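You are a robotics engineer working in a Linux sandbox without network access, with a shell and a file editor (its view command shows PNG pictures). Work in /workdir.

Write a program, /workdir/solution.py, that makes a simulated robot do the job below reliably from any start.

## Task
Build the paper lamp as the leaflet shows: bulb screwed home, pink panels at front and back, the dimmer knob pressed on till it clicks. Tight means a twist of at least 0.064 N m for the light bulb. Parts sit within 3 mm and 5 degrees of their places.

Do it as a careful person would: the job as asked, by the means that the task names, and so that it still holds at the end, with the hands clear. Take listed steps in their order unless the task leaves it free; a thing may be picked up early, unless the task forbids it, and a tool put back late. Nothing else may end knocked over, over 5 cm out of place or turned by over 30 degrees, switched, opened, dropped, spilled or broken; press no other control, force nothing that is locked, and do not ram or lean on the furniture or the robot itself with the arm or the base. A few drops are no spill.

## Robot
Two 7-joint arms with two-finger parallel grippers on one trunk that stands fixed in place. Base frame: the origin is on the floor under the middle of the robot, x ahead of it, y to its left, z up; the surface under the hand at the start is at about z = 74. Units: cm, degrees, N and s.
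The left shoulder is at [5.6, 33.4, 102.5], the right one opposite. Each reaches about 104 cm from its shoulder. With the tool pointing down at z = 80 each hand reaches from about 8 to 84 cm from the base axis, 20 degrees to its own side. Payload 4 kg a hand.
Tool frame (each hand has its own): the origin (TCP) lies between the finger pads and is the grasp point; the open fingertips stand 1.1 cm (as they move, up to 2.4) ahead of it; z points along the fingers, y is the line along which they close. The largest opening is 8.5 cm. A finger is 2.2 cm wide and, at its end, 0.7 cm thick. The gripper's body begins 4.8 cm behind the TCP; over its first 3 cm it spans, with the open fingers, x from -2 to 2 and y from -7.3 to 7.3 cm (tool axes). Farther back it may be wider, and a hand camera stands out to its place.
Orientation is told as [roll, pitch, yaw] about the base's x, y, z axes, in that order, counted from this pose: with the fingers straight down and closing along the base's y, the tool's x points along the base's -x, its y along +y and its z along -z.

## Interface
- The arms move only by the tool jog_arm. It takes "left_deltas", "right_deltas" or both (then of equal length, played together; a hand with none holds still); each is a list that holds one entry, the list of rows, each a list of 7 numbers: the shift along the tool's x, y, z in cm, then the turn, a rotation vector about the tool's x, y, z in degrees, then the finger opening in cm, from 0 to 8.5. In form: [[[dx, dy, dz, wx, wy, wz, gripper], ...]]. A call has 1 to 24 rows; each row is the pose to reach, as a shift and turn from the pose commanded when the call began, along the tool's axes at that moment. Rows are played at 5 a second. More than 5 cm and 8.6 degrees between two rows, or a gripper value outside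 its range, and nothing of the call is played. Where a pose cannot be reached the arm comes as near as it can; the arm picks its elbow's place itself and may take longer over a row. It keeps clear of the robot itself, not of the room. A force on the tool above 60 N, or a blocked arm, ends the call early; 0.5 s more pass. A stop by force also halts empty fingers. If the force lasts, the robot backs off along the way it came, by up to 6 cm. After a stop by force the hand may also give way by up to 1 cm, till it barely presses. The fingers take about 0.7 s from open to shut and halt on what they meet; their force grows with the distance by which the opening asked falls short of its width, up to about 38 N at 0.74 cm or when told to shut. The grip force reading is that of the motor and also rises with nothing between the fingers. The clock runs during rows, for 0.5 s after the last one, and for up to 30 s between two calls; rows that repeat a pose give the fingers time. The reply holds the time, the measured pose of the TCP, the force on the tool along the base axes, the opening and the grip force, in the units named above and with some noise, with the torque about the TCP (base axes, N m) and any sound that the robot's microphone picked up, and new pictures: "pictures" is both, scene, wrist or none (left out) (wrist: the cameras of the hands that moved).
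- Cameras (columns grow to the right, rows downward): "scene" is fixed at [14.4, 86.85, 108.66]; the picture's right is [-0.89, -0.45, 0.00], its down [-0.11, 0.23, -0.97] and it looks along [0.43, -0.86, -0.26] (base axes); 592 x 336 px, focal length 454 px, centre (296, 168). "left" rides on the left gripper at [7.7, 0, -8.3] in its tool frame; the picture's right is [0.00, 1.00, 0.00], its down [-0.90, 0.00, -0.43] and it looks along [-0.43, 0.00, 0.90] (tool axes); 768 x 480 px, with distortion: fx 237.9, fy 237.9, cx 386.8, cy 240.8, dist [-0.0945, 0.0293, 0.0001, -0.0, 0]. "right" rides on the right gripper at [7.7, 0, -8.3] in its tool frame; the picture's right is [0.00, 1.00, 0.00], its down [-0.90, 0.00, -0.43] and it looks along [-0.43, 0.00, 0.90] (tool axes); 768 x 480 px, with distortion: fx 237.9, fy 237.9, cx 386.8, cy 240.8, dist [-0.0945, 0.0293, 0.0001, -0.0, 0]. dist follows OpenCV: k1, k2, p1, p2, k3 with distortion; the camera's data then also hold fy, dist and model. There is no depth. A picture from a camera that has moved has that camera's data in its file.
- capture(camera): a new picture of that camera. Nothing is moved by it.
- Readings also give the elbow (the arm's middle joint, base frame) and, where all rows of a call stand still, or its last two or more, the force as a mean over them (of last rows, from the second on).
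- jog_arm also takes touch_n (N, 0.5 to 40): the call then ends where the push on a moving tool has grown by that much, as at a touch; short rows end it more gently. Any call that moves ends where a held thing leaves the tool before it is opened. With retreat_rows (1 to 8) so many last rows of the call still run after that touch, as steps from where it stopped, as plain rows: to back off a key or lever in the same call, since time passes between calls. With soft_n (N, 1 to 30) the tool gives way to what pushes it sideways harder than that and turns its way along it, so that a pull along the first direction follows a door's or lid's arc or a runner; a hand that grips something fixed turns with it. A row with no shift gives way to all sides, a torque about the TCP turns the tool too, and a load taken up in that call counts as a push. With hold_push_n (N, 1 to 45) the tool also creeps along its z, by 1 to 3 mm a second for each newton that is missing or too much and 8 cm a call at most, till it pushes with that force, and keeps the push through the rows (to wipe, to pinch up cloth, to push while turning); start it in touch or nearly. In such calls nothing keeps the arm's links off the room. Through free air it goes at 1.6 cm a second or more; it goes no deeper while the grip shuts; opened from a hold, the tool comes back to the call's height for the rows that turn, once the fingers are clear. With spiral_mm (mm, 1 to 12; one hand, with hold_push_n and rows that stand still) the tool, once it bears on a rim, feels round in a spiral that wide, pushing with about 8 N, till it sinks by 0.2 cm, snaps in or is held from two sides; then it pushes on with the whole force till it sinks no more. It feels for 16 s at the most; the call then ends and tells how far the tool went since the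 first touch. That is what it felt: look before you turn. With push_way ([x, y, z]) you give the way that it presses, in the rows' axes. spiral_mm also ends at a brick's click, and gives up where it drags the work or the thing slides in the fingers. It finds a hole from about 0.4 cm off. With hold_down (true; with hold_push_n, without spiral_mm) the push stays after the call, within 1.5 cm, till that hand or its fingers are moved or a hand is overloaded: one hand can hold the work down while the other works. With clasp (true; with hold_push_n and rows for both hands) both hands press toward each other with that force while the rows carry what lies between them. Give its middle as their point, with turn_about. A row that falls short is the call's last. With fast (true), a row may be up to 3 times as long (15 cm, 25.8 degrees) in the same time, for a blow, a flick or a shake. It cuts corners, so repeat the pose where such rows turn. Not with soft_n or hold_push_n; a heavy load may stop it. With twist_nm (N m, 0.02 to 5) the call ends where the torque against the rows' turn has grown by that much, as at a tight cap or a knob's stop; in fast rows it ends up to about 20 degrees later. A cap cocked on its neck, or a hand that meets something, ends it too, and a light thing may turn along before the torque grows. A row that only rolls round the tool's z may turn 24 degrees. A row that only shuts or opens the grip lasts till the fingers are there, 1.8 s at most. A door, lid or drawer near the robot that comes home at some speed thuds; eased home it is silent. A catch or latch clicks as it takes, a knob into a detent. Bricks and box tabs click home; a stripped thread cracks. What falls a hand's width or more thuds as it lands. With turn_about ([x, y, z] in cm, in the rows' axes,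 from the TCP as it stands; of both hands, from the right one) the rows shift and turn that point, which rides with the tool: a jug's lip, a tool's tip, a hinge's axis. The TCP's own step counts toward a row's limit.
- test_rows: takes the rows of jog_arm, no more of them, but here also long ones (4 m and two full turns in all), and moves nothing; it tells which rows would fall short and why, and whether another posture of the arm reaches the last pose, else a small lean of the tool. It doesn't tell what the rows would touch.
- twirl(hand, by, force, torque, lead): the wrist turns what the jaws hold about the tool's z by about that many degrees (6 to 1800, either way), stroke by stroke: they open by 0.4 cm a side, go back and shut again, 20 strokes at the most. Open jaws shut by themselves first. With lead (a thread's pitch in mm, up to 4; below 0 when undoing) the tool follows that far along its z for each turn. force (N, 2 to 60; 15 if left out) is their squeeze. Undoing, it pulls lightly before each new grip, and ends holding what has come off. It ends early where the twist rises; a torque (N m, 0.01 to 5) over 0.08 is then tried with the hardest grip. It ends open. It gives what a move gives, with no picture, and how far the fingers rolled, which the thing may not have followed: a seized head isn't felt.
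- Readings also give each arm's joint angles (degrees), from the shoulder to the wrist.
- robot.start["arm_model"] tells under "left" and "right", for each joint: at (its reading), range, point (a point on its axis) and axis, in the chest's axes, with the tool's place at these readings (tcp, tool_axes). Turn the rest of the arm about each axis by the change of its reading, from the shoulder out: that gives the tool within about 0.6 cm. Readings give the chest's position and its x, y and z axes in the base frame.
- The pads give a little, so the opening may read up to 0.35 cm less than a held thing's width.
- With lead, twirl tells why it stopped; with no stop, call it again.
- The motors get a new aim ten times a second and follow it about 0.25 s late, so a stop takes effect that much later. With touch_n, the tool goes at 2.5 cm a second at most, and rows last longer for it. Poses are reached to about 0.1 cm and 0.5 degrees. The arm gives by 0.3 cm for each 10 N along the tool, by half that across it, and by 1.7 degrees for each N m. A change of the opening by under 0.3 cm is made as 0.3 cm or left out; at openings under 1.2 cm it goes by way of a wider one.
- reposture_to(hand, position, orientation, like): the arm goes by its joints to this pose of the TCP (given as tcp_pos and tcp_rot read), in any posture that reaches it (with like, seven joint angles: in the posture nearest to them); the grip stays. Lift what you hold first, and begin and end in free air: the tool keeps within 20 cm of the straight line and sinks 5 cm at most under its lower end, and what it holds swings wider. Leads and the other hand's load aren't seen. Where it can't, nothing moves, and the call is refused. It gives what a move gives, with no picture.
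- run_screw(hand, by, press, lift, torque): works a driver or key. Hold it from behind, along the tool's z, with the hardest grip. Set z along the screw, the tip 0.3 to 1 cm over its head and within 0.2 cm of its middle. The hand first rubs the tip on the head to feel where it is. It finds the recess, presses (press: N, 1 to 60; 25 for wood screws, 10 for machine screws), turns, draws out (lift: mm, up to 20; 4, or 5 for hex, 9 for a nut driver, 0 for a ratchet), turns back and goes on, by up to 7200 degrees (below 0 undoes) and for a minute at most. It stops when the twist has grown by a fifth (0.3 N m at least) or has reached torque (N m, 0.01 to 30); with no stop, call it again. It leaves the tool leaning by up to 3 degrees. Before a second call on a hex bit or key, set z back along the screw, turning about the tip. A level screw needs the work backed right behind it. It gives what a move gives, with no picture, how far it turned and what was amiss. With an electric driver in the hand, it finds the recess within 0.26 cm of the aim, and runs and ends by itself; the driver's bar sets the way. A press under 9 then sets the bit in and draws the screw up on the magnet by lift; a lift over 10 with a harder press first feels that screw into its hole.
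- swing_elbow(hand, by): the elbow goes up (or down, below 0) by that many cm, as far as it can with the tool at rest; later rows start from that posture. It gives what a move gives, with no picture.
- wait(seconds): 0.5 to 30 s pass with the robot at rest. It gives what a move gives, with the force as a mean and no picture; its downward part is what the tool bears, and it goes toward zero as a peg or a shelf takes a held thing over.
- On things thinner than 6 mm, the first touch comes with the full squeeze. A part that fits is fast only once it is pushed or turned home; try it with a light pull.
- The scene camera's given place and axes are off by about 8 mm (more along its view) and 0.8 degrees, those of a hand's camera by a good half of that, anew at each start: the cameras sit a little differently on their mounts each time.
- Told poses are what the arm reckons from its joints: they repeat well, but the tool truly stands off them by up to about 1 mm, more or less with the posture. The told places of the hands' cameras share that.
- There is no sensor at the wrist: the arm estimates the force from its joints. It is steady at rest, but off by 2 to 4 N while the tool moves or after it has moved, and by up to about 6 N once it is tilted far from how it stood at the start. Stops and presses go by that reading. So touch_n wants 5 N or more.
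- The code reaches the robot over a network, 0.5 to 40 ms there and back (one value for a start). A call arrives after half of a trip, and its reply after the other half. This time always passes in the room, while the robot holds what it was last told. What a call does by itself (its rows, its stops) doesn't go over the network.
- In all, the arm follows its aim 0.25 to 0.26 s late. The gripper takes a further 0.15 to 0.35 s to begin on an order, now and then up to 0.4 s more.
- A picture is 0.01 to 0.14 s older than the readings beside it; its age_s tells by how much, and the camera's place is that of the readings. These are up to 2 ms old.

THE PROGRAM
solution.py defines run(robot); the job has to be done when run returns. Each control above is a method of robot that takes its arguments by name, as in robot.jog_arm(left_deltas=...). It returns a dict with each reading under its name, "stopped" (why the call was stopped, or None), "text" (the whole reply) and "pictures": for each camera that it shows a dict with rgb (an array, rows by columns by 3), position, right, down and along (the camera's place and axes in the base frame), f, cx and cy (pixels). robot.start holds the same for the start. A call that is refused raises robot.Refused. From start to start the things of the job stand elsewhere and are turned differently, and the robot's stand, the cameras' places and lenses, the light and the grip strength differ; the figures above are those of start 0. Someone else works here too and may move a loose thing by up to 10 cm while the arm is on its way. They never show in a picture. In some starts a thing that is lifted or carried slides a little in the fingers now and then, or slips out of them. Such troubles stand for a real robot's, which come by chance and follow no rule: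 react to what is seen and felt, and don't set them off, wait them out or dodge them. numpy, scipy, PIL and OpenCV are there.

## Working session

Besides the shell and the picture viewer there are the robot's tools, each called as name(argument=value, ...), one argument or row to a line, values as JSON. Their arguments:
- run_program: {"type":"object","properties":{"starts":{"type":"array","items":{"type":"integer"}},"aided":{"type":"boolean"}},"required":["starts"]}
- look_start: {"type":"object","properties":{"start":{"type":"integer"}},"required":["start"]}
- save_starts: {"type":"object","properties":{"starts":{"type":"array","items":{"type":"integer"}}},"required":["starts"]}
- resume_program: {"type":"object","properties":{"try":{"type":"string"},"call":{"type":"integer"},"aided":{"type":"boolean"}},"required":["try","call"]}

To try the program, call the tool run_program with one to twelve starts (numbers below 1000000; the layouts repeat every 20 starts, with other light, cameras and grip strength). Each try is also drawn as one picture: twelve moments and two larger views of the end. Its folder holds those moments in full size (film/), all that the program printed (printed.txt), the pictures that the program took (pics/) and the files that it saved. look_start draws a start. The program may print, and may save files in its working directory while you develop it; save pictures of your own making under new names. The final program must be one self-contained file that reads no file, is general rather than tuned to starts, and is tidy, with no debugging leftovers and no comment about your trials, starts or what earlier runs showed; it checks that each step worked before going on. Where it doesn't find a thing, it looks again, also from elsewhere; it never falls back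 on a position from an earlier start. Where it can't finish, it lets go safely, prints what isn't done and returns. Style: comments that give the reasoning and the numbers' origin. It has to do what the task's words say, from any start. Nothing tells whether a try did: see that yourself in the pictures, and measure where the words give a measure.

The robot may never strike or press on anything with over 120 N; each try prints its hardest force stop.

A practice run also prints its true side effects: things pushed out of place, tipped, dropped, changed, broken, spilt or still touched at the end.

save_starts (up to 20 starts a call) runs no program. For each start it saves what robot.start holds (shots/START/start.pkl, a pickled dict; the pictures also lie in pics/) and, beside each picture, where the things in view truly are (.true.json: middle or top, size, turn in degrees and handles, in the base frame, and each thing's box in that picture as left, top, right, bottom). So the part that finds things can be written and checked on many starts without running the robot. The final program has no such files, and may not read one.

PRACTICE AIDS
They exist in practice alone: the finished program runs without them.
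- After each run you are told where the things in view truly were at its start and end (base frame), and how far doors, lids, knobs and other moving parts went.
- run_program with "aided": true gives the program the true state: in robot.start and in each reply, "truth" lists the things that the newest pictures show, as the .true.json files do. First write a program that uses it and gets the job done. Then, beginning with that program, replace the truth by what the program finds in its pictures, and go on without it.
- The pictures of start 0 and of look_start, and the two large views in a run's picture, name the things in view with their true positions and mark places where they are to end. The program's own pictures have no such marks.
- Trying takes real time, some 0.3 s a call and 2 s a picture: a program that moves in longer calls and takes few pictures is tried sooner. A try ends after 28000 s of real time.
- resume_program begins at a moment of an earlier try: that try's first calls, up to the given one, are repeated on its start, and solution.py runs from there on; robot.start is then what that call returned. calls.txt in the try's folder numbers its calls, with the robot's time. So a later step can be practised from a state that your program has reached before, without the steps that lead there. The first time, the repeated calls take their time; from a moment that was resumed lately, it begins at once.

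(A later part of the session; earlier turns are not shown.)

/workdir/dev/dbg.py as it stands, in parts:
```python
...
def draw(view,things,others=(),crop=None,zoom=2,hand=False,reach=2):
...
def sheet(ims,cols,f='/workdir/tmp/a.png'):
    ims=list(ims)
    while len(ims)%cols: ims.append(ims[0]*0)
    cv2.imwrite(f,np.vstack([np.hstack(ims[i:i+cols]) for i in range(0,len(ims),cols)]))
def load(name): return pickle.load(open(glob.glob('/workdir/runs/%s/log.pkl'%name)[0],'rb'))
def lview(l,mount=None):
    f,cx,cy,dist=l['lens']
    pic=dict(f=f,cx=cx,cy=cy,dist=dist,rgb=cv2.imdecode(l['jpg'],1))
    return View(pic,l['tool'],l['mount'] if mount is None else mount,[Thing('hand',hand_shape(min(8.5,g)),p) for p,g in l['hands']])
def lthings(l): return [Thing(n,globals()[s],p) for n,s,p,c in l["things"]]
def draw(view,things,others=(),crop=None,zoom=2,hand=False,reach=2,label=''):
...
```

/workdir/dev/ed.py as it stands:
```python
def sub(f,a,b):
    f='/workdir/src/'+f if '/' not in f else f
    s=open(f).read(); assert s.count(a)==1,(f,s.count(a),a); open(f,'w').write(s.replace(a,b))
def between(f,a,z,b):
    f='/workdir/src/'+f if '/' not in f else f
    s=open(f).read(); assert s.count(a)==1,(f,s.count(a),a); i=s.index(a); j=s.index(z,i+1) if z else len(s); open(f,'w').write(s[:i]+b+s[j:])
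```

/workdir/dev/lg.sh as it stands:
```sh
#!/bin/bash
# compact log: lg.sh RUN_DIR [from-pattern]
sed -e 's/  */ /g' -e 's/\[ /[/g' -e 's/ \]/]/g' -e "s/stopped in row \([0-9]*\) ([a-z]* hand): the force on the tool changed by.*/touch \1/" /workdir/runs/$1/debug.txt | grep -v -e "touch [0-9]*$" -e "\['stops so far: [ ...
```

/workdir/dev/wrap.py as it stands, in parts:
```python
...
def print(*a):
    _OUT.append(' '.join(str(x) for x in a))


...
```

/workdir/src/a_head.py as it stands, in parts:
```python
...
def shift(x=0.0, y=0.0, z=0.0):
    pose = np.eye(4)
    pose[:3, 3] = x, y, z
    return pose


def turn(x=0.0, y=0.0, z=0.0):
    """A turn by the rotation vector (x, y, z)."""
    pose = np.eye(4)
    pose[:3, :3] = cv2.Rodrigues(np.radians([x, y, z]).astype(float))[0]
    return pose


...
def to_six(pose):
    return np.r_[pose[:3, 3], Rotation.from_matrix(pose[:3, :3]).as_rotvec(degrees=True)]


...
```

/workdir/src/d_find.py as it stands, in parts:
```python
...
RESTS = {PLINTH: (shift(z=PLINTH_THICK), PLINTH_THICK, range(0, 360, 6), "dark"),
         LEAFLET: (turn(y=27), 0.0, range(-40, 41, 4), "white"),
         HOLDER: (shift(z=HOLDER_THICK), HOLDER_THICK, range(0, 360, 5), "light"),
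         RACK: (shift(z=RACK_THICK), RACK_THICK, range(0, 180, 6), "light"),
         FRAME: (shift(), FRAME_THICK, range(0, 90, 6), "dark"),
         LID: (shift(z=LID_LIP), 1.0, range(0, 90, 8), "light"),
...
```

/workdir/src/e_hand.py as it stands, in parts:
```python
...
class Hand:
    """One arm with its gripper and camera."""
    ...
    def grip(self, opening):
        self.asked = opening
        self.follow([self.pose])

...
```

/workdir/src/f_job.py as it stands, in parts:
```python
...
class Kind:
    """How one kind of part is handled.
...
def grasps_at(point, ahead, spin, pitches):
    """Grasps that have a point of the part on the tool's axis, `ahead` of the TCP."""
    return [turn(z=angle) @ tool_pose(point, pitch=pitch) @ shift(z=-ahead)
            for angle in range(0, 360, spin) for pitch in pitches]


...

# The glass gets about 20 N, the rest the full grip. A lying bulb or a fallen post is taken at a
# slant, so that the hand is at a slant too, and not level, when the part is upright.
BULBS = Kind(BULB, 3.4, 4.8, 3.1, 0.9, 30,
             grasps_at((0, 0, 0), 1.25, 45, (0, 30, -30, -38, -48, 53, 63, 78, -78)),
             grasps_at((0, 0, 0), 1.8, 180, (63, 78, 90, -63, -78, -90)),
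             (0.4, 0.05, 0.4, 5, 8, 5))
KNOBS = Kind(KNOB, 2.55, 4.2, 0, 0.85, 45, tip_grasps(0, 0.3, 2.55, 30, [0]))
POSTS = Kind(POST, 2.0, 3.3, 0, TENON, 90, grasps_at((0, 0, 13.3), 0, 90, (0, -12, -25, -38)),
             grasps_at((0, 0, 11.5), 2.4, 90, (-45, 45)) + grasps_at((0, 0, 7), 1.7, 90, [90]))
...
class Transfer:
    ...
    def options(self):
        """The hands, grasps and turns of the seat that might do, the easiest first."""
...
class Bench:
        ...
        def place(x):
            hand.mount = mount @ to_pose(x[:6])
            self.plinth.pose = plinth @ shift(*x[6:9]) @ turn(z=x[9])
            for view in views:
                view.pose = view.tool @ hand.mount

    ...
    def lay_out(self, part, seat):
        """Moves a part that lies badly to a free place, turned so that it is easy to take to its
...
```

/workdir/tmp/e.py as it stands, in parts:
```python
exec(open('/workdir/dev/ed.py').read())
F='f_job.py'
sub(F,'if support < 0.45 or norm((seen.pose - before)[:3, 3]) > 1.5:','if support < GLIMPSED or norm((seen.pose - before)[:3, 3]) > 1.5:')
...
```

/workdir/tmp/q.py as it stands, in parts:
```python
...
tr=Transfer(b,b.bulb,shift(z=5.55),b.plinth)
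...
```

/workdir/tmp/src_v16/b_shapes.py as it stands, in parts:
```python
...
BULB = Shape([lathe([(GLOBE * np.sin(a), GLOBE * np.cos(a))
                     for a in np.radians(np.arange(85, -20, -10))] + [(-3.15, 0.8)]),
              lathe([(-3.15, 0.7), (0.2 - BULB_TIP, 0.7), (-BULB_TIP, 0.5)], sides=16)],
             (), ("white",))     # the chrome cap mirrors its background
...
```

View /workdir/tmp/a.png

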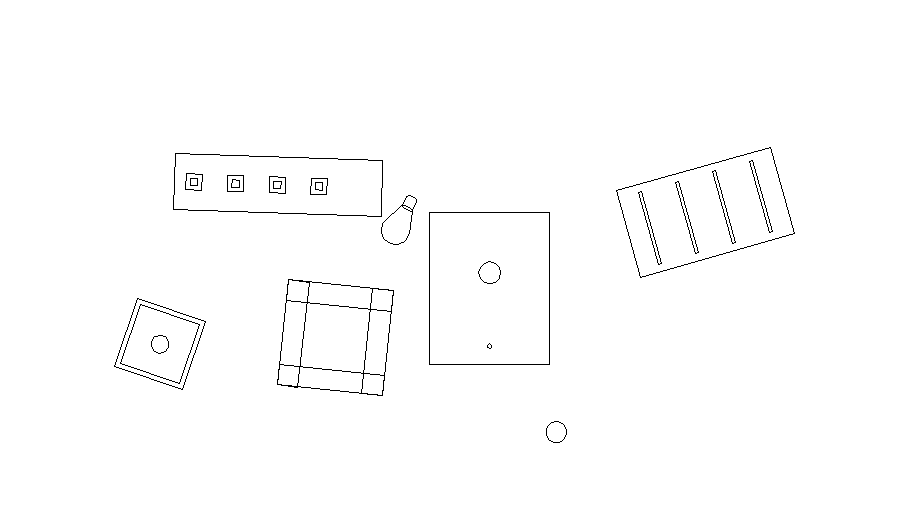

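```bash
cd /workdir && python3 - <<'E'
exec(open('/workdir/dev/ed.py').read())
sub('f_job.py','''# The glass gets about 20 N, the rest the full grip. A lying bulb or a fallen post is taken at a
# slant, so that the hand is at a slant too, and not level, when the part is upright.
BULBS = Kind(BULB, 3.4, 4.8, 3.1, 0.9, 30,
             grasps_at((0, 0, 0), 1.25, 45, (0, 30, -30, -38, -48, 53, 63, 78, -78)),
             grasps_at((0, 0, 0), 1.8, 180, (63, 78, 90, -63, -78, -90)),
             (0.4, 0.05, 0.4, 5, 8, 5))''','''# The glass gets about 20 N, the rest the full grip. A lying bulb or a fallen post is taken at a
# slant, so that the hand is at a slant too, and not level, when the part is upright. In a tight
# spot the pads may take the globe high, or askew by as much as its neck tapers.
BULBS = Kind(BULB, 3.4, 4.8, 3.1, 0.9, 30,
             grasps_at((0, 0, 0), 1.25, 45, (0, 30, -30, -38, -48, 53, 63, 78, -78)),
             [turn(*skew * RESTS[BULB][0][2, :3]) @ grasp for skew in (0, -22, 22)
              for grasp in grasps_at((0, 0, 0), 1.7, 180, (63, 78, 90, -48, -63, -78, -90))],
             (0.4, 0.05, 0.4, 5, 8, 5))''')
E
cat >> tmp/q.py <<'E'
print()
for o in tr.options()[:5]: print(o[0],o[1].name,to_six(o[2]),o[3])
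Hand.has_room=lambda *a:True
t=b.lay_out(b.bulb,shift(z=5.55));print(t and (t.hand.name,to_six(t.grasp),to_six(t.place.pose),t.options()[0][0]))
E
python3 tmp/q.py | grep -v -e '^left 0' -e '^right'; W=170 dev/lg.sh 019_start134 | tail -120
```

```text
[[-0.18 -0.46 -0.87 58.23]
 [ 0.1  -0.89  0.45  6.79]
 [-0.98  0.    0.21 75.68]
 [ 0.    0.    0.    1.  ]]
left 3 [ -1.   0.   1.   0. 132.   0.] tilt 30 2.1 [('post holder', np.float64(-0.5)), ('table', np.float64(0.78)), ('plinth', np.float64(1.11))]
left 3 [ -2.   0.   1.   0. 117.   0.] tilt 15 0.8 [('post holder', np.float64(-0.58)), ('table', np.float64(0.92)), ('plinth', np.float64(1.08))]
left 3 [ -2.   0.   0.   0. 102.   0.] tilt 0 0.1 [('post holder', np.float64(-0.6)), ('plinth', np.float64(0.89)), ('table', np.float64(1.1))]
left 3 [-2.  0. -0.  0. 90.  0.] tilt 12 1.0 [('post holder', np.float64(-0.58)), ('plinth', np.float64(0.61)), ('table', np.float64(0.96))]
left 3 [ -2.   0.   1. 153.  -0.  94.] tilt 15 2.0 [('post holder', np.float64(-0.58)), ('table', np.float64(0.92)), ('plinth', np.float64(1.08))]
left 3 [ -2.   0.   0. 140.  -0. 113.] tilt 0 2.2 [('post holder', np.float64(-0.6)), ('plinth', np.float64(0.89)), ('table', np.float64(1.1))]
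left 3 [ -2.  -0.   1.  18. 115.  19.] tilt 15 0.9 [('post holder', np.float64(-0.37)), ('table', np.float64(0.92)), ('plinth', np.float64(1.54))]
left 3 [ -2.   0.   0.  20. 101.  16.] tilt 0 0.0 [('post holder', np.float64(-0.35)), ('table', np.float64(1.1)), ('plinth', np.float64(1.3))]
left 3 [-2.  0.  0. 20. 89. 13.] tilt 12 1.0 [('post holder', np.float64(-0.36)), ('plinth', np.float64(0.93)), ('table', np.float64(0.96))]
left 3 [ -1.   0.   1. -16. 130. -22.] tilt 30 1.2 [('post holder', np.float64(0.4)), ('plinth', np.float64(0.63)), ('table', np.float64(0.78))]
left 3 [ -2.   0.   1. -18. 115. -19.] tilt 15 0.6 [('post holder', np.float64(0.38)), ('plinth', np.float64(0.79)), ('table', np.float64(0.92))]
left 3 [ -2.  -0.   0. -20. 101. -16.] tilt 0 0.2 [('post holder', np.float64(0.37)), ('plinth', np.float64(0.84)), ('table', np.float64(1.1))]
left 3 [ -2.  -0.   0. -20.  89. -13.] tilt 12 0.8 [('post holder', np.float64(0.25)), ('plinth', np.float64(0.66)), ('table', np.float64(0.96))]
left 3 [ -2.   0.   1. 139.  22.  85.] tilt 15 1.0 [('post holder', np.float64(0.38)), ('plinth', np.float64(0.79)), ('table', np.float64(0.92))]
left 3 [ -2.   0.   0. 128.  25. 103.] tilt 0 1.4 [('post holder', np.float64(0.37)), ('plinth', np.float64(0.84)), ('table', np.float64(1.1))]
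left 3 [ -2.  -0.   0. 117.  27. 117.] tilt 12 2.4 [('post holder', np.float64(0.25)), ('plinth', np.float64(0.66)), ('table', np.float64(0.96))]

10.534095725142096 left [ -1.28   0.32   1.08 -16.26 130.02 -22.38] 0
11.170974670265254 left [ -1.28   0.32   1.08 -16.26 130.02 -22.38] 270
11.299956798017451 right [ -1.28   0.32   1.08 -16.26 130.02 -22.38] 150
11.408690203911 left [ -1.28   0.32   1.08 -16.26 130.02 -22.38] 30
11.443525717702075 right [ -1.28   0.32   1.08 -16.26 130.02 -22.38] 0
('right', array([ -1.52,   0.16,   0.74, 138.67,  21.76,  84.98]), array([ 37.05, -23.98,  75.72, -11.78,  77.34,  14.56]), np.float64(9.77822770439979))
 peck [-0.02 0.07 14.67 0.21 -0.01 -0.31] [-0.6, 0.7, 0.5]
 sunk False 14.07 [-1.8, 1.8, 1.7]
 look 165 right call 852 t 1134.2 [63. 0.4 105.3 15.7 -1.4 -90.7] q [17 48 -22 37 4 88 58] [89. 53.] elbow 131
 look 166 left call 853 t 1134.2 [57.6 13.7 102.8 -49.2 8.9 179.9] q [-15 42 -20 72 -37 80 9] [74. -1.] elbow 134
 lamp 0.66 0.82 [57.92 -0.05 76.69 -0.3 -0.03 0.19]
 gauge 0.53 [-0.02 -0. -0.06 -0.21 -0.69 0.07] off [0.19 -0.02 14.63 0.26 -0.77 -0.33]
 peck [0.21 0.02 14.59 -0.02 -0.17 0.16] [-0.2, 0.3, 0.7]
 sunk False 14.07 [-1.0, 0.7, 1.5]
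 look 167 right call 861 t 1144.7 [63.1 0.2 105.4 16.3 -1. -90.2] q [17 48 -22 37 3 88 59] [89. 54.] elbow 131
 look 168 left call 862 t 1144.7 [47.8 2.5 101.6 17.2 -47. 120.2] q [68 26 7 102 56 60 -35] [87. -47.] elbow 140
 lamp 0.72 0.65 [57.93 -0.08 76.68 -0.3 -0.02 0.11]
 gauge 0.79 [0.72 0.02 -1.21 -1.47 1.84 1.37] off [-0.58 0.26 16.02 1.13 1.68 -1.5]
 look 169 right call 875 t 1156.3 [63.3 0. 103.9 14.7 0.6 -88.8] q [18 50 -22 34 4 91 60] [91. 56.] elbow 130
 look 170 left call 876 t 1156.3 [47.8 2.7 104.6 17.1 -46.9 120.2] q [67 23 6 99 55 63 -30] [89. -43.] elbow 141
 lamp 0.74 0.65 [57.89 -0.07 76.66 -0.24 -0.02 0.14]
 gauge 0.80 [0. -0.02 -0.02 0.31 0.02 0.29] off [-0.02 0.11 14.57 -0.48 0.03 -0.07]
 peck [0.15 -0.08 14.56 0. -0.16 -0.1] [-2.3, 1.9, 0.5]
 sunk False 14.05 [0.1, 0.3, 1.3]
 look 171 right call 884 t 1164.1 [63. -0.2 103.9 14.8 0.1 -88.6] q [17 49 -22 37 4 88 61] [89. 56.] elbow 130
 look 172 left call 885 t 1164.1 [47.8 2.7 104.6 17.1 -46.9 120.2] q [67 23 6 99 55 63 -30] [89. -43.] elbow 141
 lamp 0.69 0.64 [57.92 -0.09 76.67 -0.34 -0.05 0.12]
 gauge 0.70 [0.07 0.03 0.06 0.22 -0.28 -0.24] off [0.11 -0.04 14.5 -0.08 -0.05 0.29]
 peck [-0.03 -0.12 14.54 -0.08 0.05 -0.21] [-0.7, 1.3, 0.0]
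 sunk False 13.92 [-1.0, 1.0, 2.2]
 look 173 right call 890 t 1169.6 [62.9 -0.1 103.9 14.6 0. -89.2] q [17 49 -22 37 4 89 60] [90. 55.] elbow 130
 look 174 left call 891 t 1169.6 [47.8 2.7 104.6 17.1 -46.9 120.2] q [67 23 6 99 55 63 -30] [89. -43.] elbow 141
 lamp 0.71 0.65 [57.82 -0.16 76.58 -0.38 0.11 0.01]
 gauge 0.75 [-0.12 -0.01 0.05 0.29 0.16 -0.16] off [0.06 -0.17 14.61 -0.26 -0.06 0.05]
 peck [0.21 -0.02 14.61 -0.36 0.04 -0.02] [-0.1, 1.2, 1.3]
 sunk False 14.05 [-0.4, 1.6, 3.2]
 look 175 right call 903 t 1183.0 [63. -0.2 104. 14.6 -0.2 -89.3] q [17 49 -22 37 4 89 60] [89. 55.] elbow 130
 look 176 left call 904 t 1183.0 [57.5 13.4 102.7 -49.3 8.8 180.1] q [-13 41 -17 73 -39 80 11] [73. -1.] elbow 134
 lamp 0.66 0.79 [57.88 -0.03 76.65 -0.31 -0.05 0.26]
 gauge 0.47 [0.29 0.09 -0.08 -0.12 0.36 -1.28] off [-0. 0.18 14.69 0.21 0.23 0.96]
 peck [0.06 0.29 14.67 0.01 -0.28 -0.08] [-1.7, 1.7, 1.5]
 sunk False 14.07 [-1.3, 1.7, 2.0]
 look 177 right call 910 t 1189.6 [63.2 -0.2 103.9 14.1 -0.3 -90.3] q [18 49 -21 36 4 89 59] [90. 54.] elbow 130
 look 178 left call 911 t 1189.6 [57.5 13.4 102.7 -49.3 8.8 180.1] q [-13 41 -17 73 -39 80 11] [73. -1.] elbow 134
 lamp 0.68 0.78 [57.85 -0.06 76.61 -0.3 0.01 0.33]
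 gauge 0.56 [0.07 0.01 0. 0.2 -1.28 -0.35] off [0.27 0.32 14.73 -0.04 -1.55 0.23]
 peck [0.11 -0.23 14.77 -0.02 0.05 0.33] [-0.6, 0.2, 0.1]
 sunk False 14.24 [-1.4, 1.9, 2.7]
 look 179 right call 915 t 1194.2 [62.6 -0.3 104. 15.7 -0.2 -90.2] q [16 48 -22 40 3 86 59] [87. 54.] elbow 131
 look 180 left call 916 t 1194.2 [57.5 13.4 102.7 -49.3 8.8 180.1] q [-13 41 -17 73 -39 80 11] [73. -1.] elbow 134
 lamp 0.63 0.79 [57.83 -0.06 76.63 -0.33 -0.03 0.4]
 gauge 0.51 [0.1 -0.01 0.06 0.04 1.28 0.24] off [-0.33 -0.3 14.79 -0.25 1.36 0.07]
 peck [-0.09 0. 14.69 -0.36 -0.24 -0.11] [-0.5, 1.3, 0.4]
 look 181 right call 924 t 1202.6 [63. -0.2 102.3 14.1 -0.2 -90.3] q [17 49 -21 40 4 86 59] [87. 54.] elbow 130
 look 182 left call 925 t 1202.6 [57.5 13.4 102.7 -49.3 8.8 180.1] q [-13 41 -17 73 -39 80 11] [73. -1.] elbow 134
 lamp 0.67 0.80 [57.92 -0.08 76.69 -0.21 -0.01 0.25]
 gauge 0.63 [-1.47 -0.09 1.14 0.5 -5.08 -0.76] off [2.12 -0.25 11.52 -0.59 -5.44 0.96]
 sunk False 11.52 [-1.1, 0.6, 1.0]
 look 183 right call 927 t 1205.1 [62.9 -0.2 105.4 14.1 -0.2 -90.3] q [18 49 -21 34 4 92 59] [93. 54.] elbow 130
 look 184 left call 928 t 1205.1 [57.5 13.4 102.7 -49.3 8.8 180.1] q [-13 41 -17 73 -39 80 11] [73. -1.] elbow 134
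 lamp 0.65 0.82 [57.92 -0.05 76.69 -0.29 0. 0.28]
 gauge 0.59 [1.15 0.1 -1.4 -0.69 4.46 0.63] off [0.29 -0.06 16.15 -0.02 -0.91 0.16]
 look 185 right call 944 t 1224.4 [63. -0.4 103.7 14.7 0.2 -90.5] q [17 49 -22 38 3 88 59] [89. 54.] elbow 130
 look 186 left call 945 t 1224.4 [57.6 13.3 102.6 -49. 8.6 180.3] q [-12 41 -16 73 -39 80 11] [73. -1.] elbow 134
 lamp 0.65 0.81 [57.89 -0.1 76.73 -0.34 0.09 0.34]
 gauge 0.54 [-0.06 0. 0.04 -0.03 0.17 -0.03] off [0.33 -0.05 14.39 -0.27 -0.09 0.02]
 peck [-0.2 0.27 14.57 0.21 -0.1 -0.01] [-0.7, -0.3, 0.4]
 sunk False 14.42 [-0.5, 0.1, 0.7]
 look 187 right call 954 t 1232.3 [63.2 0.2 104.3 14.6 -0.6 -90.4] q [18 49 -21 36 4 89 59] [90. 54.] elbow 130
 look 188 left call 955 t 1232.3 [57.5 13.4 102.6 -49. 8.6 180.3] q [-12 41 -16 73 -39 80 11] [73. -1.] elbow 134
 lamp 0.68 0.79 [57.91 -0.07 76.7 -0.32 -0.06 0.23]
 gauge 0.57 [-0.03 -0.01 0.32 0.02 0.03 0.09] off [-0.23 0.32 14.68 0.31 -0.19 0.05]
 peck [0.32 -0.22 14.7 -0.27 -0.08 0.] [-0.9, 0.3, 1.1]
 sunk False 14.16 [-1.4, 1.7, 3.3]
 look 189 right call 964 t 1240.8 [62.7 -0.5 104.4 14.7 -0.1 -90.5] q [17 48 -22 38 3 88 59] [89. 54.] elbow 131
 look 190 left call 965 t 1240.8 [57.5 13.4 102.6 -49. 8.6 180.3] q [-12 41 -16 73 -39 80 11] [73. -1.] elbow 134
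 lamp 0.61 0.79 [57.89 -0.07 76.75 -0.2 0.17 0.39]
 gauge 0.51 [-0.25 -0. 0.04 0.04 2.45 0.24] off [0.06 -0.3 14.62 -0.01 2.25 -0.39]
 peck [-0.07 -0.2 14.59 -0.14 0.05 -0.08] [0.0, -0.3, 0.0]
 sunk False 14.12 [-0.5, 0.9, 1.2]
 look 191 right call 974 t 1249.5 [62.8 0.2 104.5 12.3 0.1 -90.1] q [20 50 -20 33 5 93 58] [94. 54.] elbow 130
 look 192 left call 975 t 1249.5 [57.5 13.3 102.6 -49. 8.6 180.3] q [-12 41 -16 73 -39 80 11] [73. -1.] elbow 134
 lamp 0.66 0.81 [57.9 -0.1 76.72 -0.33 0. 0.23]
 gauge 0.52 [0.21 -0. 0.01 0.01 -1.29 -0.02] off [0.02 -0.23 14.78 -0.32 -1.32 0.2]
 peck [0.28 0.21 14.72 -0.12 -0.32 -0.34] [-0.2, 1.6, 0.4]
 look 193 right call 983 t 1258.0 [63.1 -0.4 102.7 13.4 -0.2 -90.6] q [18 49 -21 38 4 88 59] [89. 54.] elbow 130
 look 194 left call 984 t 1258.0 [57.5 13.3 102.6 -49. 8.6 180.3] q [-12 41 -16 73 -39 80 11] [73. -1.] elbow 135
 lamp 0.51 0.75 [57.94 -0.06 76.76 -0.3 0.27 0.53]
 gauge 0.57 [-1.4 -0.12 1.25 0.32 -4.06 -0.23] off [2.37 -0.16 11.5 -0.17 -4.3 -0.36]
 sunk False 11.51 [-0.7, 2.8, -0.4]
Setback: the pink panel does not go into its seat.
 set down [62.66 -33.58 74.73 0.11 0.12 165.57]
 look 195 right call 997 t 1278.5 [52.5 -33. 109.7 -0.1 -5.1 -179.7] q [0 17 1 77 0 81 0] [85. -21.] elbow 143
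 look 196 left call 1001 t 1281.4 [57.6 -9.2 98.9 -40.1 0.2 135.] q [12 42 -22 72 -27 52 33] [49. 20.] elbow 134
 look 197 right call 1005 t 1285.4 [49.3 -28.4 102.4 -28.4 -28.3 -90.2] q [22 12 -13 112 51 60 27] [81. 13.] elbow 144
 look 198 right call 1009 t 1288.8 [56.1 -39.4 105. -0.1 -24.7 -45.3] q [-48 17 -49 97 16 47 129] [52. 113.] elbow 143
 look 199 right call 1014 t 1296.8 [50.4 -39. 102.9 28.4 -28.2 -269.5] q [-48 14 -18 108 -43 56 -34] [44. -61.] elbow 143
 look 200 right call 1018 t 1300.7 [55. -50.2 99.6 39.9 -0.1 -180.1] q [-48 50 -27 56 -15 96 27] [94. 22.] elbow 130
 among False 0.61
 among False 0.29
 look 201 left call 1021 t 1314.1 [39.9 36. 104. -0.1 -0.1 0.2] q [-52 11 -54 101 9 73 175] [78. 157.] elbow 144
 look 202 right call 1025 t 1320.1 [40. -36. 104.1 0.2 -0.2 0.] q [-66 23 -83 100 23 78 158] [78. 158.] elbow 141
 among False 0.56
 among False 0.29
 look 203 left call 1028 t 1330.8 [60. 27.9 104. 0.3 -10.1 -0.1] q [-20 32 -47 74 28 74 154] [75. 152.] elbow 138
 look 204 right call 1031 t 1332.6 [60. -27.9 103.9 -0.2 -9.6 0.2] q [-26 39 -63 74 39 79 147] [75. 152.] elbow 136
 among False 0.64
 among False 0.25
 look 205 left call 1034 t 1343.0 [41.9 16. 104. 0.1 0.1 -0.1] q [-13 20 -53 91 16 77 138] [80. 129.] elbow 142
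 look 206 right call 1037 t 1344.8 [42. -16. 103.9 -0.3 -0.3 -0.1] q [-21 27 -70 91 26 80 128] [79. 129.] elbow 140
 among False 0.48
 among False 0.35
 look 207 left call 1040 t 1355.4 [56. 44. 104. -0.3 -15. 0.1] q [-52 29 -59 86 27 64 171] [64. 170.] elbow 139
 look 208 right call 1043 t 1357.6 [56. -44. 103.9 0.1 -15.1 0.1] q [-57 35 -72 86 37 68 163] [64. 170.] elbow 137
 among False 0.58
 among False 0.35
 look 209 left call 1046 t 1367.9 [59.9 15. 103.9 0.2 -20.3 -0.1] q [-7 31 -50 81 39 64 132] [66. 130.] elbow 139
 look 210 right call 1049 t 1370.1 [60. -15. 104. 0.2 -19.8 -0.3] q [-11 35 -60 80 46 69 128] [67. 130.] elbow 137
 among False 0.60
 among False 0.28
 look 211 left call 1052 t 1380.7 [32. 26.1 104. -0.1 10.3 0.1] q [-44 10 -63 104 5 82 159] [84. 140.] elbow 144
 look 212 right call 1055 t 1383.0 [32. -26.1 104. -0. 9.5 0.2] q [-54 19 -85 104 14 83 145] [84. 140.] elbow 142
 among False 0.57
 among False 0.25
Stopped: the pink panel is nowhere to be seen. Not done: pink panels, top frame, lid.
calls 1059 pictures 213 real 1994 cpu 217
```

```bash
cd /workdir && W=170 dev/lg.sh 019_start134 | grep -n -e '^==' ; W=170 dev/lg.sh 019_start134 | awk '/== pink panel/{f=1} f' | head -24; W=170 dev/lg.sh 019_start134 | grep -e '^==' -e ' check ' -e ' lamp ' | awk '/== white/{f=1} f' | head -30; python3 - <<'E'
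exec(open('/workdir/dev/dbg.py').read())
L=load('019_start134')
ims=[]
for i in (163,164,165,166,181,182):
    l=L[i];v=lview(l);T=lthings(l)
    held=[t for t,x in zip(T,l['things']) if x[3] in('right','left')]
    posts=[t for t,x in zip(T,l['things']) if x[3]=='plinth' and x[0]=='post']
    ims.append(draw(v,held+posts,T,crop=(640,500),zoom=2,label=i))
sheet(ims,2)
E
```

```text
35:== bulb
64:== knob
102:== post
122:== post
206:== post
226:== post
259:== white panel
293:== white panel
341:== pink panel
== pink panel
 plan right [63.09 -33.48 87.22 -3.93 -14.42 -194.88] [63.02 -0.03 89.21 15.11 0.14 -90.04] grasp [0. 0. 12.6 -0. -165. -0.]
 look 147 right call 784 t 1062.8 [63. -33.3 94.2 -3.8 -14.4 -194.8] q [5 31 4 87 2 48 -17] [58. -48.] elbow 139
 near 0.97 [-0.19 0.4 0.06 -0. -0. 0.4]
 look 148 right call 787 t 1066.5 [62.7 -33.6 90.8 -3.7 -14.3 -194.3] q [4 33 4 91 2 42 -17] [53. -50.] elbow 138
 near 0.96 [0. -0. 0.06 0.02 -0. 0.06]
 look 149 right call 799 t 1083.9 [63.1 0. 106.7 15.3 0.3 -90.1] q [18 50 -22 29 4 95 59] [96. 55.] elbow 130
 look 150 left call 800 t 1083.9 [47.7 2.8 104.5 16.9 -47.2 119.9] q [65 23 3 100 56 64 -32] [89. -43.] elbow 141
 lamp 0.67 0.64 [57.9 -0.09 76.64 -0.22 0.03 0.13]
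 gauge 0.78 [0.04 0.09 0.09 -0.23 -0.01 0.55] off [-0.15 0. 17.36 -0.19 0.51 -0.74]
 look 151 right call 805 t 1089.7 [63. -0.1 103.8 14.7 0.1 -89.5] q [17 49 -22 36 4 89 60] [90. 55.] elbow 130
 look 152 left call 806 t 1089.7 [47.7 2.8 104.4 17. -47.1 120.] q [65 23 3 100 56 64 -32] [89. -43.] elbow 141
 lamp 0.70 0.65 [57.87 -0.07 76.67 -0.22 -0. 0.14]
 gauge 0.79 [0.07 -0.02 0.02 -0.07 -0.12 0.12] off [0.05 0.06 14.47 0.12 -0.21 -0.36]
 peck [0.07 -0.03 14.47 -0.36 -0.12 0.17] [-1.7, 1.0, 0.1]
 sunk False 14.00 [-0.6, -0.6, 1.1]
 look 153 right call 815 t 1098.2 [63. -0.1 103.9 14.8 0.6 -89.] q [17 50 -22 36 4 90 60] [91. 56.] elbow 130
 look 154 left call 816 t 1098.2 [47.7 2.8 104.4 17. -47.1 120.] q [65 23 3 100 56 64 -32] [89. -43.] elbow 141
 lamp 0.71 0.65 [57.91 -0.07 76.66 -0.29 0.08 0.17]
 gauge 0.80 [0.03 -0.01 0. -0.12 -0.11 0.23] off [0.06 -0.07 14.55 -0.13 -0.15 -0.14]
 peck [0.07 -0.06 14.57 -0.13 -0.15 -0.14] [-0.9, 0.7, 0.4]
 sunk False 14.01 [-1.1, 0.4, 1.7]
 look 155 right call 823 t 1108.0 [63.1 -0.2 104. 15.2 0.6 -89.] q [17 49 -22 36 4 89 60] [90. 56.] elbow 130
 look 156 left call 824 t 1108.0 [57.6 13.6 102.8 -49.4 8.6 179.7] q [-15 42 -20 73 -37 79 10] [73. -0.] elbow 134
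== white panel
 lamp 0.75 0.78 [57.8 -0.04 76.64 0.01 0.31 -0.1]
 lamp 0.70 0.71 [57.86 -0.01 76.66 0.1 0.27 -0.12]
 lamp 0.75 0.75 [57.89 -0.02 76.76 0.03 0.25 -0.01]
 lamp 0.74 0.77 [57.85 0.01 76.75 -0.01 0.19 0.11]
 lamp 0.74 0.77 [57.81 -0.04 76.71 0.01 0.27 -0.09]
 lamp 0.76 0.80 [57.9 -0.04 76.76 -0.02 0.19 0.13]
 check 1.00 [0. 0.02 0.03 -0.21 0. -0.1]
== white panel
 check 0.68 [-7.26 23.61 -2.59 -3.14 0.43 -14.89]
 lamp 0.61 0.77 [57.71 0.07 76.61 0.08 0.04 -0.12]
 lamp 0.58 0.76 [57.79 0.1 76.61 0.16 -0.09 0.06]
 lamp 0.62 0.79 [57.81 0.03 76.6 0.14 0.02 -0.03]
 lamp 0.64 0.78 [57.79 -0. 76.62 0.11 0.15 -0.02]
 check 0.94 [-0.06 -0.04 0.05 0.01 -0.13 0.04]
== pink panel
 lamp 0.67 0.64 [57.9 -0.09 76.64 -0.22 0.03 0.13]
 lamp 0.70 0.65 [57.87 -0.07 76.67 -0.22 -0. 0.14]
 lamp 0.71 0.65 [57.91 -0.07 76.66 -0.29 0.08 0.17]
 lamp 0.64 0.81 [57.9 -0.05 76.69 -0.29 0. 0.4]
 lamp 0.56 0.75 [57.92 -0.04 76.75 -0.21 0.22 0.56]
 lamp 0.59 0.77 [57.92 -0.07 76.78 -0.18 0.25 0.46]
 lamp 0.68 0.80 [57.93 -0.09 76.74 -0.34 -0.03 0.34]
 lamp 0.68 0.83 [57.9 -0.12 76.73 -0.37 -0.01 0.29]
 lamp 0.66 0.82 [57.92 -0.05 76.69 -0.3 -0.03 0.19]
 lamp 0.72 0.65 [57.93 -0.08 76.68 -0.3 -0.02 0.11]
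 lamp 0.74 0.65 [57.89 -0.07 76.66 -0.24 -0.02 0.14]
 lamp 0.69 0.64 [57.92 -0.09 76.67 -0.34 -0.05 0.12]
 lamp 0.71 0.65 [57.82 -0.16 76.58 -0.38 0.11 0.01]
 lamp 0.66 0.79 [57.88 -0.03 76.65 -0.31 -0.05 0.26]
```

View /workdir/tmp/a.png

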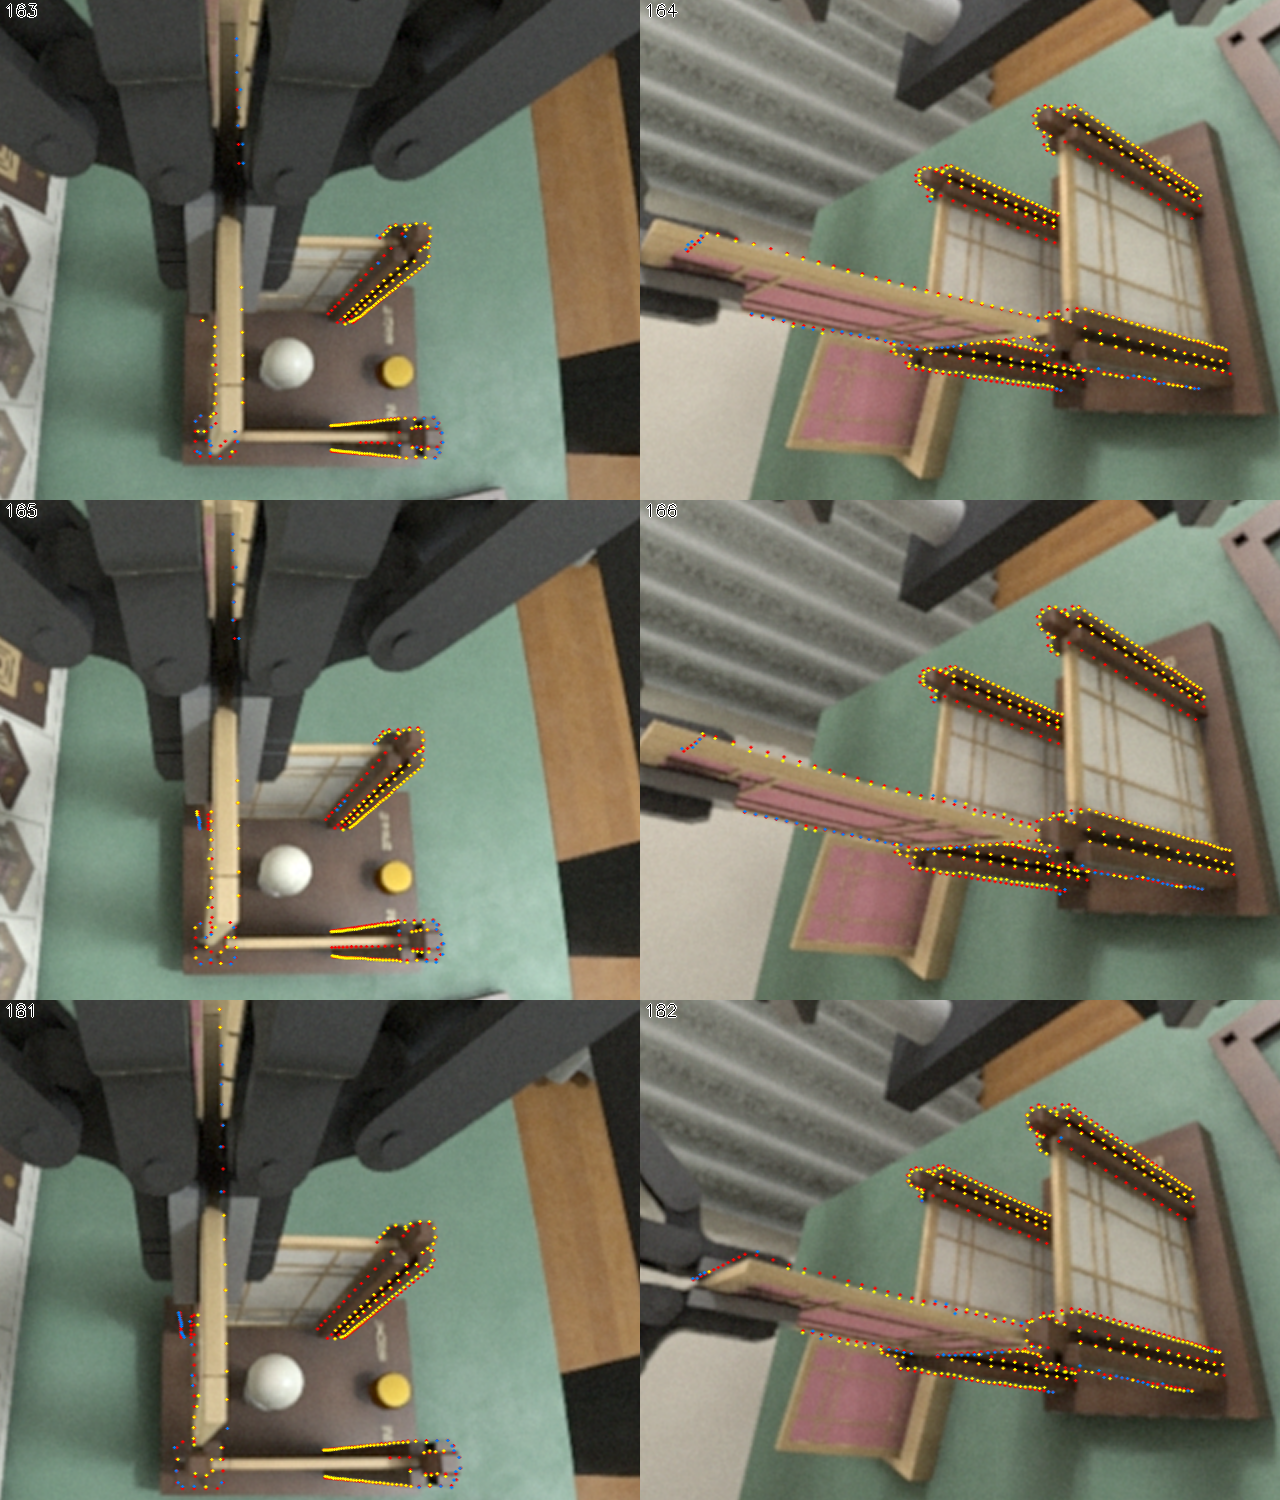

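```bash
cd /workdir && ls runs | tail -50 | tr '\n' ' '; echo; W=200 dev/lg.sh 018_start0 | awk '/== white panel/{f=1} f' | head -30; sed -n '/def insert/,/def release/p' runs/018_start0/solution.py
```

```text
009_start0 010_start0 011_start0 011_start8 012_start11 012_start13 012_start17 012_start19 012_start3 012_start6 013_start0 013_start3 013_start4 013_start8 014_start0 015_start21 015_start22 015_start25 015_start26 015_start27 015_start29 015_start30 015_start31 015_start35 015_start36 015_start37 015_start38 016_start42 016_start48 016_start49 016_start56 017_start100 017_start101 017_start103 017_start104 017_start106 017_start108 017_start110 017_start113 018_start0 018_start100 018_start101 018_start104 018_start27 019_start121 019_start123 019_start127 019_start132 019_start134 019_start138 
== white panel
 plan right [63.03 -43.79 87.06 -1.99 -14.83 -187.83] [57.86 -0.16 89.06 0.14 -15.14 -181.02] grasp [0. 0. 12.6 -0. -165. -0.]
 look 76 right call 361 t 509.2 [63. -43.8 94.1 -2.1 -14.9 -187.7] q [-2 32 15 86 -12 49 13] [55. -25.] elbow 138
 near 0.97 [-0.09 0.09 -0.01 0. 0.01 0.16]
 look 77 right call 364 t 512.0 [62.9 -43.8 90.5 -2.1 -14.8 -187.7] q [-3 34 14 89 -13 43 14] [50. -28.] elbow 137
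 near 0.93 [0.01 0.04 -0.01 0. 0.01 0.02]
 look 78 right call 376 t 529.2 [57.8 -0.1 106.1 0. -15.4 -181.1] q [44 34 14 60 1 74 -34] [82. -56.] elbow 137
 look 79 left call 377 t 529.2 [52.9 15.8 101.8 -61. 10.9 180.2] q [-25 43 -24 85 -44 79 22] [72. 14.] elbow 134
 lamp 0.72 0.76 [57.98 -5.16 76.46 -0.24 -0.2 -0.95]
 gauge 0.85 [-0.35 -0.15 1.12 -0.36 1.48 0.11] off [-0.19 0.08 15.91 -0.21 1.68 -0.28]
 look 80 right call 380 t 532.8 [58.1 -0.1 104.7 -0.1 -13.8 -180.5] q [42 35 13 59 0 75 -33] [82. -54.] elbow 137
 look 81 left call 381 t 532.8 [52.8 15.8 101.8 -61. 10.9 180.2] q [-25 43 -24 85 -44 79 22] [72. 14.] elbow 134
 lamp 0.77 0.79 [57.98 -5.17 76.45 -0.29 -0.28 -0.88]
 gauge 0.84 [-0.06 -0. -0.03 -0.12 0.16 0.05] off [-0.06 0.11 14.51 0.13 0.16 0.11]
 peck [-0.08 0.06 14.54 0.13 0.16 0.11] [-2.4, 0.0, 1.0]
 sunk True 0.14 [-1.3, 0.4, 0.3]
 look 82 right call 393 t 551.4 [58.2 -0.1 97.4 0.2 -13.7 -180.7] q [42 37 12 69 0 63 -34] [71. -59.] elbow 136
 look 83 left call 394 t 551.4 [52.8 15.8 101.8 -61. 10.9 180.2] q [-25 43 -24 85 -44 79 22] [72. 14.] elbow 134
 lamp 0.76 0.81 [57.9 -5.11 76.44 -0.38 -0.27 -0.75]
 check 0.73 [-0.11 -0.03 0.14 -0.01 -0.14 -0.14]
== white panel
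 plan right [64.19 -34.34 87.05 0.04 0.04 -187.64] [57.77 -10.22 89.08 -0.38 -0.27 -180.75] grasp [0. 0. 12.6 0. 180. 0.]
 look 84 right call 399 t 555.4 [64.3 -34.4 94.1 0.1 -0.2 -187.5] q [4 42 10 65 -7 74 -1] [78. -25.] elbow 134
 near 0.83 [0.22 0.23 -0.05 -0.01 -0. -0.16]
 look 85 right call 402 t 558.1 [64. -34. 90.6 -0.1 0.1 -187.8] q [4 43 10 69 -7 69 -2] [73. -27.] elbow 133
 near 0.70 [0. -0.1 0.02 -0.01 0.02 0.04]
 look 86 right call 413 t 570.5 [57.7 -10.2 106.2 -0.6 -0.1 -180.6] q [28 37 8 52 -4 92 -22] [95. -40.] elbow 136
 look 87 left call 414 t 570.5 [52.6 5.5 101.9 -61. 10.9 180.2] q [-15 42 -26 88 -49 69 18] [62. 10.] elbow 134
 lamp 0.48 0.79 [57.97 -5.13 76.34 -0.14 -0.16 -0.55]
 gauge 0.90 [0.02 -0.17 -0.02 -0.44 -0.29 0.31] off [0.17 -0.03 17.23 0.9 -0.34 -0.37]
    def insert(self):
        """Brings the part over its seat and lowers it. Where it lands on the rim instead, it is
        lifted and tried a little aside: sliding it would drag the lamp along."""
        hand, entry = self.hand, self.kind.entry
        if not hand.travel(self.over_seat(self.hover)):
            raise Setback(f"the hand did not get to the lamp with the {self.part.name}")
        sights = [self.bench.watch(hand, self.part, [self.over_seat(0)])]
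        self.gauge()
        seated = self.over_seat(0)
        if 180 - lean(seated) > MOST_TILT + 6 or hand.gaps([seated], None, [self.part]).min() < -0.3:
            raise Setback(f"the {self.part.name} has slid too far in the fingers")
        hand.line(self.over_seat(self.hover))
        for count, offset in enumerate(PECKS):
            if count < 2 or count % 4 == 2:
                hand.lower(self.height() - entry - 0.5, 0.3, 6)
                # The bulb's globe hides its cap from the hand's own camera, so that it takes
                # two views from the side to tell how it leans.
                if count > 1 or count == 0 and self.kind is BULBS:
                    sights.append(self.bench.watch(hand, self.part, [self.over_seat(0)], sights[-1]))
                self.gauge()
            hand.settle(self.over_seat(entry + 0.5, offset), point=self.part.local[:3, 3])
            if self.sink():
                return
            hand.line(raised(hand.pose, entry + 0.6 - self.height()), 1.0)
        raise Setback(f"the {self.part.name} does not go into its seat")

    def sink(self):
        """Lowers the part, slowly at the mouth and at the bottom, and tells whether it is in.
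        Joint friction can pass for a touch, so only one that comes twice counts."""
        entry = self.kind.entry
        stages = ((entry - 0.6, 0.15), (1.0, 0.5), (-0.3, 0.2)) if entry > 2 else ((-0.3, 0.15),)
        for level, step in stages:
            while not self.hand.lower(self.height() - level, step, 6):
                stuck = self.height()
                if stuck < 0.25:
                    return True
                if not self.hand.lower(0.6, 0.15, 8) and self.height() > stuck - 0.2:
                    return self.height() < 0.3
        return True

    def release(self):
```

```bash
cd /workdir && cat > dev/pk.py <<'E'
import re,glob,sys
for pat in sys.argv[1:]:
  for d in sorted(glob.glob('/workdir/runs/'+pat)):
    try: L=open(d+'/debug.txt').read().split('\n')
    except: continue
    out=[];cur=None
    for l in L:
        if l.startswith('=='): cur=l[3:];out.append('| '+{'white panel':'W','pink panel':'P','post':'p','top frame':'F','bulb':'B','knob':'K','lid':'L'}[cur])
        elif 'plan' in l and 'NONE' not in l and cur and 'panel' in cur:
            g=re.findall(r'\[([^\]]*)\]',l)[1].split();out.append(l.split()[1][0]+'%.0f'%abs(complex(float(g[3]),float(g[4]))))
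        elif 'sunk' in l:
            w=l.split();out.append('+' if w[1]=='True' else '-'+(w[2] if 'panel' in cur else ''))
        elif 'jog_arm]' in l and 'force on the tool' in l and cur and 'panel' in cur: out.append('t')
    print(d.split('/')[-1],' '.join(out))
E
python3 dev/pk.py '015*' '016*' '017*' '018*' '019*134'
```

```text
015_start21 | B
015_start22 | B
015_start25 | B | K | p | p | p | p | W 10 | W 10 t | P 10 t | P 00 t | F | L
015_start26 | B | K | p | p | p | p | W 10 t | W 10 t | P 00 t | P 00 t | F | L
015_start27 | B | B | K | p | p | p | p | W 20 t | W 10 t | P 20 | P 00 t | F | F | L
015_start29 | B | B | K | p | p | p | p | W 20 t | W 10 t | P 112 t | P 00 t | F | L
015_start30 | B | B | K | p | p | p | p | W 30 | W 10 t | P 212 | P 10 t | F | L
015_start31 | B | B | B | K | p | p | p | p | W 20 | W 10 t | P 10 | P 00 t | F | L
015_start35 | B | B | K | p | p | p | p | W 20 t | W 10 t | P 112 t | P 10 t | F | L
015_start36 | B | K | p | p | p | p | W | W | W | W | W
015_start37 | B | K | p | p | p | p | W 10 t | W 10 t | P 10 t t | P 00 t | F | L
015_start38 | B | K | p | p | p | p | p | W 312 | W 20 t | P 225 | P 112 t | F | LTraceback (most recent call last):
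  File "/workdir/dev/pk.py", line 10, in <module>
    g=re.findall(r'\[([^\]]*)\]',l)[1].split();out.append(l.split()[1][0]+'%.0f'%abs(complex(float(g[3]),float(g[4]))))
                                                                                                   ~^^^
IndexError: list index out of range
```

```bash
cd /workdir && cat > dev/pk.py <<'E'
import re,glob,sys
for pat in sys.argv[1:]:
  for d in sorted(glob.glob('/workdir/runs/'+pat)):
    try: L=open(d+'/debug.txt').read().split('\n')
    except: continue
    out=[];cur=None
    for l in L:
        if l.startswith('=='): cur=l[3:];out.append('|'+{'white panel':'W','pink panel':'P','post':'p','top frame':'F','bulb':'B','knob':'K','lid':'L'}[cur])
        elif 'sunk' in l:
            w=l.split();out.append('+' if 'True' in w else '-')
        elif 'jog_arm]' in l and 'force on the tool' in l and cur and 'panel' in cur: out.append('t')
        elif l.startswith('Setback'): out.append('!')
    print(d.split('/')[-1],''.join(out))
E
python3 dev/pk.py '015*' '016*' '017*' '018*' '019*134'; W=200 dev/lg.sh 016_start42 | awk '/== white panel/{f=1} f' | grep -v '^ look' | head -12; grep -n "force on the tool" runs/016_start42/debug.txt | tail -8 | cut -c1-250
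```

```text
015_start21 |B
015_start22 |B
015_start25 |B|K|p|p|p|p|W|Wt|Pt|Pt|F|L
015_start26 |B|K|p|p|p|p|Wt|Wt|Pt|Pt|F|L
015_start27 |B!|B|K|p|p|p|p|Wt|Wt|P|Pt|F!|F|L
015_start29 |B!|B|K|p|p|p|p|Wt|Wt|Pt|Pt|F|L
015_start30 |B!|B|K|p|p|p|p|W|Wt|P|Pt|F|L
015_start31 |B|B|B|K|p|p|p|p|W|Wt|P|Pt|F|L
015_start35 |B!|B|K|p|p|p|p|Wt|Wt|Pt|Pt|F|L
015_start36 |B|K|p|p|p|p|W|W|W|W|W
015_start37 |B|K|p|p|p|p|Wt|Wt|Ptt|Pt|F|L
015_start38 |B|K|p|p|p|p!|p|W|Wt|P|Pt|F|L
016_start42 |B|K|p|p|p|p|Wt|Wt|Pt|Pt|F|L
016_start48 |B|K|p|p|p|p|Wt|Wt|P|Pt|F|L
016_start49 |B|B|K|p|p|p|p|Wt|Wt|Pt|Pt|F|L
016_start56 |B|K|p|p|p|p|W|Wt|Ptt|Pttt|F|L
017_start100 |K|L|B!|P|W|P|p|p
017_start101 |K|L!|B|P|P|W|p|p
017_start103 |K|L|B|P|W|P|p|p
017_start104 |K|L!|B|W|W|P|p|p
017_start106 |K|L|B|P|P|W|p|p
017_start108 |K|L|B|W|P|P|p|p
017_start110 |K|L|B|W|W|P|p|p
017_start113 |K|L|B|W|P|W|p|p
018_start0 |B+|K+|p+|p+|p+|p+|Wtt+|Wt+|P+|P+|F+|L+
018_start100 |B-+|K+|p+|p+|p+|p+|W+|W+|Ptttttttt-ttttttttttttttt-ttttttttt-tt-ttt-ttt-ttt-ttt-tt-ttttt-ttt-ttttt-tt-tt-tt-tt-ttt-tt-!
018_start101 |B+|K+|p+|p+|p+|p+|Wtt-+|Wt+|Pt+|Pt+|F+|L+
018_start104 |B!+|K+|p+|p+|p+|p+|W+|Wt+|P+|Pt+|F+|L+
018_start27 |B+|K+|p+|p+|p+|p+|Wt+|Wt+|Pt+|Pt+|F+|L+
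019_start134 |B+|K!+|p+|p!!--+|p+|p!+|Wtt-t+|W!t+|Pt-t---t-t-t-t-t-t-t--t-t-t--!t
== white panel
 plan 1.2 right [58.63 -35.57 87.18 0.01 0.01 -180.88] [63.37 -23.95] [48.01 0.14 89.13 -0.05 -0.02 -180.3] [67.08 -62.57]
 near 0.87 [-0.05 -0.03 0.01 0. 0.01 0.06]
 near 0.92 [0.03 -0.02 -0. -0.01 -0.01 -0.34]
 lamp 0.79 0.81 [48.06 -5.13 76.56 0.15 -0.16 -0.33] [0.12 0.08 0.06 0.05 -0.03 -0.18]
 gauge 0.92 [0.02 0.05 -0.06 0.21 -0.01 0.18] off [0.05 -0.15 17.1 -0.16 -0.17 -0.46]
 lamp 0.84 0.81 [48.05 -5.17 76.56 0.15 -0.26 -0.31] [0.11 0.01 0.06 0.08 -0.12 -0.1]
 gauge 0.89 [-0.07 0.02 0.01 0.03 0.14 -0.18] off [-0.07 -0. 14.56 0.11 0.47 0.21]
 peck [0 0] [-0.07 0.02 14.54 0.32 0.07 -0.29] [1.2, -0.1, -0.7]
 touch at 0.07 [0.0, -0.4, 1.5]
 lamp 0.81 0.87 [48.04 -5.15 76.61 0.12 -0.17 -0.27] [0.09 0. 0.12 -0.07 -0.07 -0.02]
 check 1.0 [0. 0.01 0.01 -0.09 0.05 -0.2]
137:   [253 378s jog_arm] ["stopped in row 17 (left hand): the force on the tool changed by as much as was asked; the commanded pose now lies on the row's line, as far along as the tool go"]
158:   [288 412s jog_arm] ["stopped in row 16 (left hand): the force on the tool changed by as much as was asked; the commanded pose now lies on the row's line, as far along as the tool go"]
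179:   [330 465s jog_arm] ["stopped in row 7 (right hand): the force on the tool changed by as much as was asked; the commanded pose now lies on the row's line, as far along as the tool go"]
200:   [368 507s jog_arm] ["stopped in row 7 (right hand): the force on the tool changed by as much as was asked; the commanded pose now lies on the row's line, as far along as the tool go"]
221:   [403 549s jog_arm] ["stopped in row 7 (right hand): the force on the tool changed by as much as was asked; the commanded pose now lies on the row's line, as far along as the tool go"]
242:   [440 593s jog_arm] ["stopped in row 7 (right hand): the force on the tool changed by as much as was asked; the commanded pose now lies on the row's line, as far along as the tool go"]
263:   [476 642s jog_arm] ["stopped in row 17 (left hand): the force on the tool changed by as much as was asked; the commanded pose now lies on the row's line, as far along as the tool go"]
284:   [506 676s jog_arm] ["stopped in row 10 (left hand): the force on the tool changed by as much as was asked; the commanded pose now lies on the row's line, as far along as the tool go"]
```

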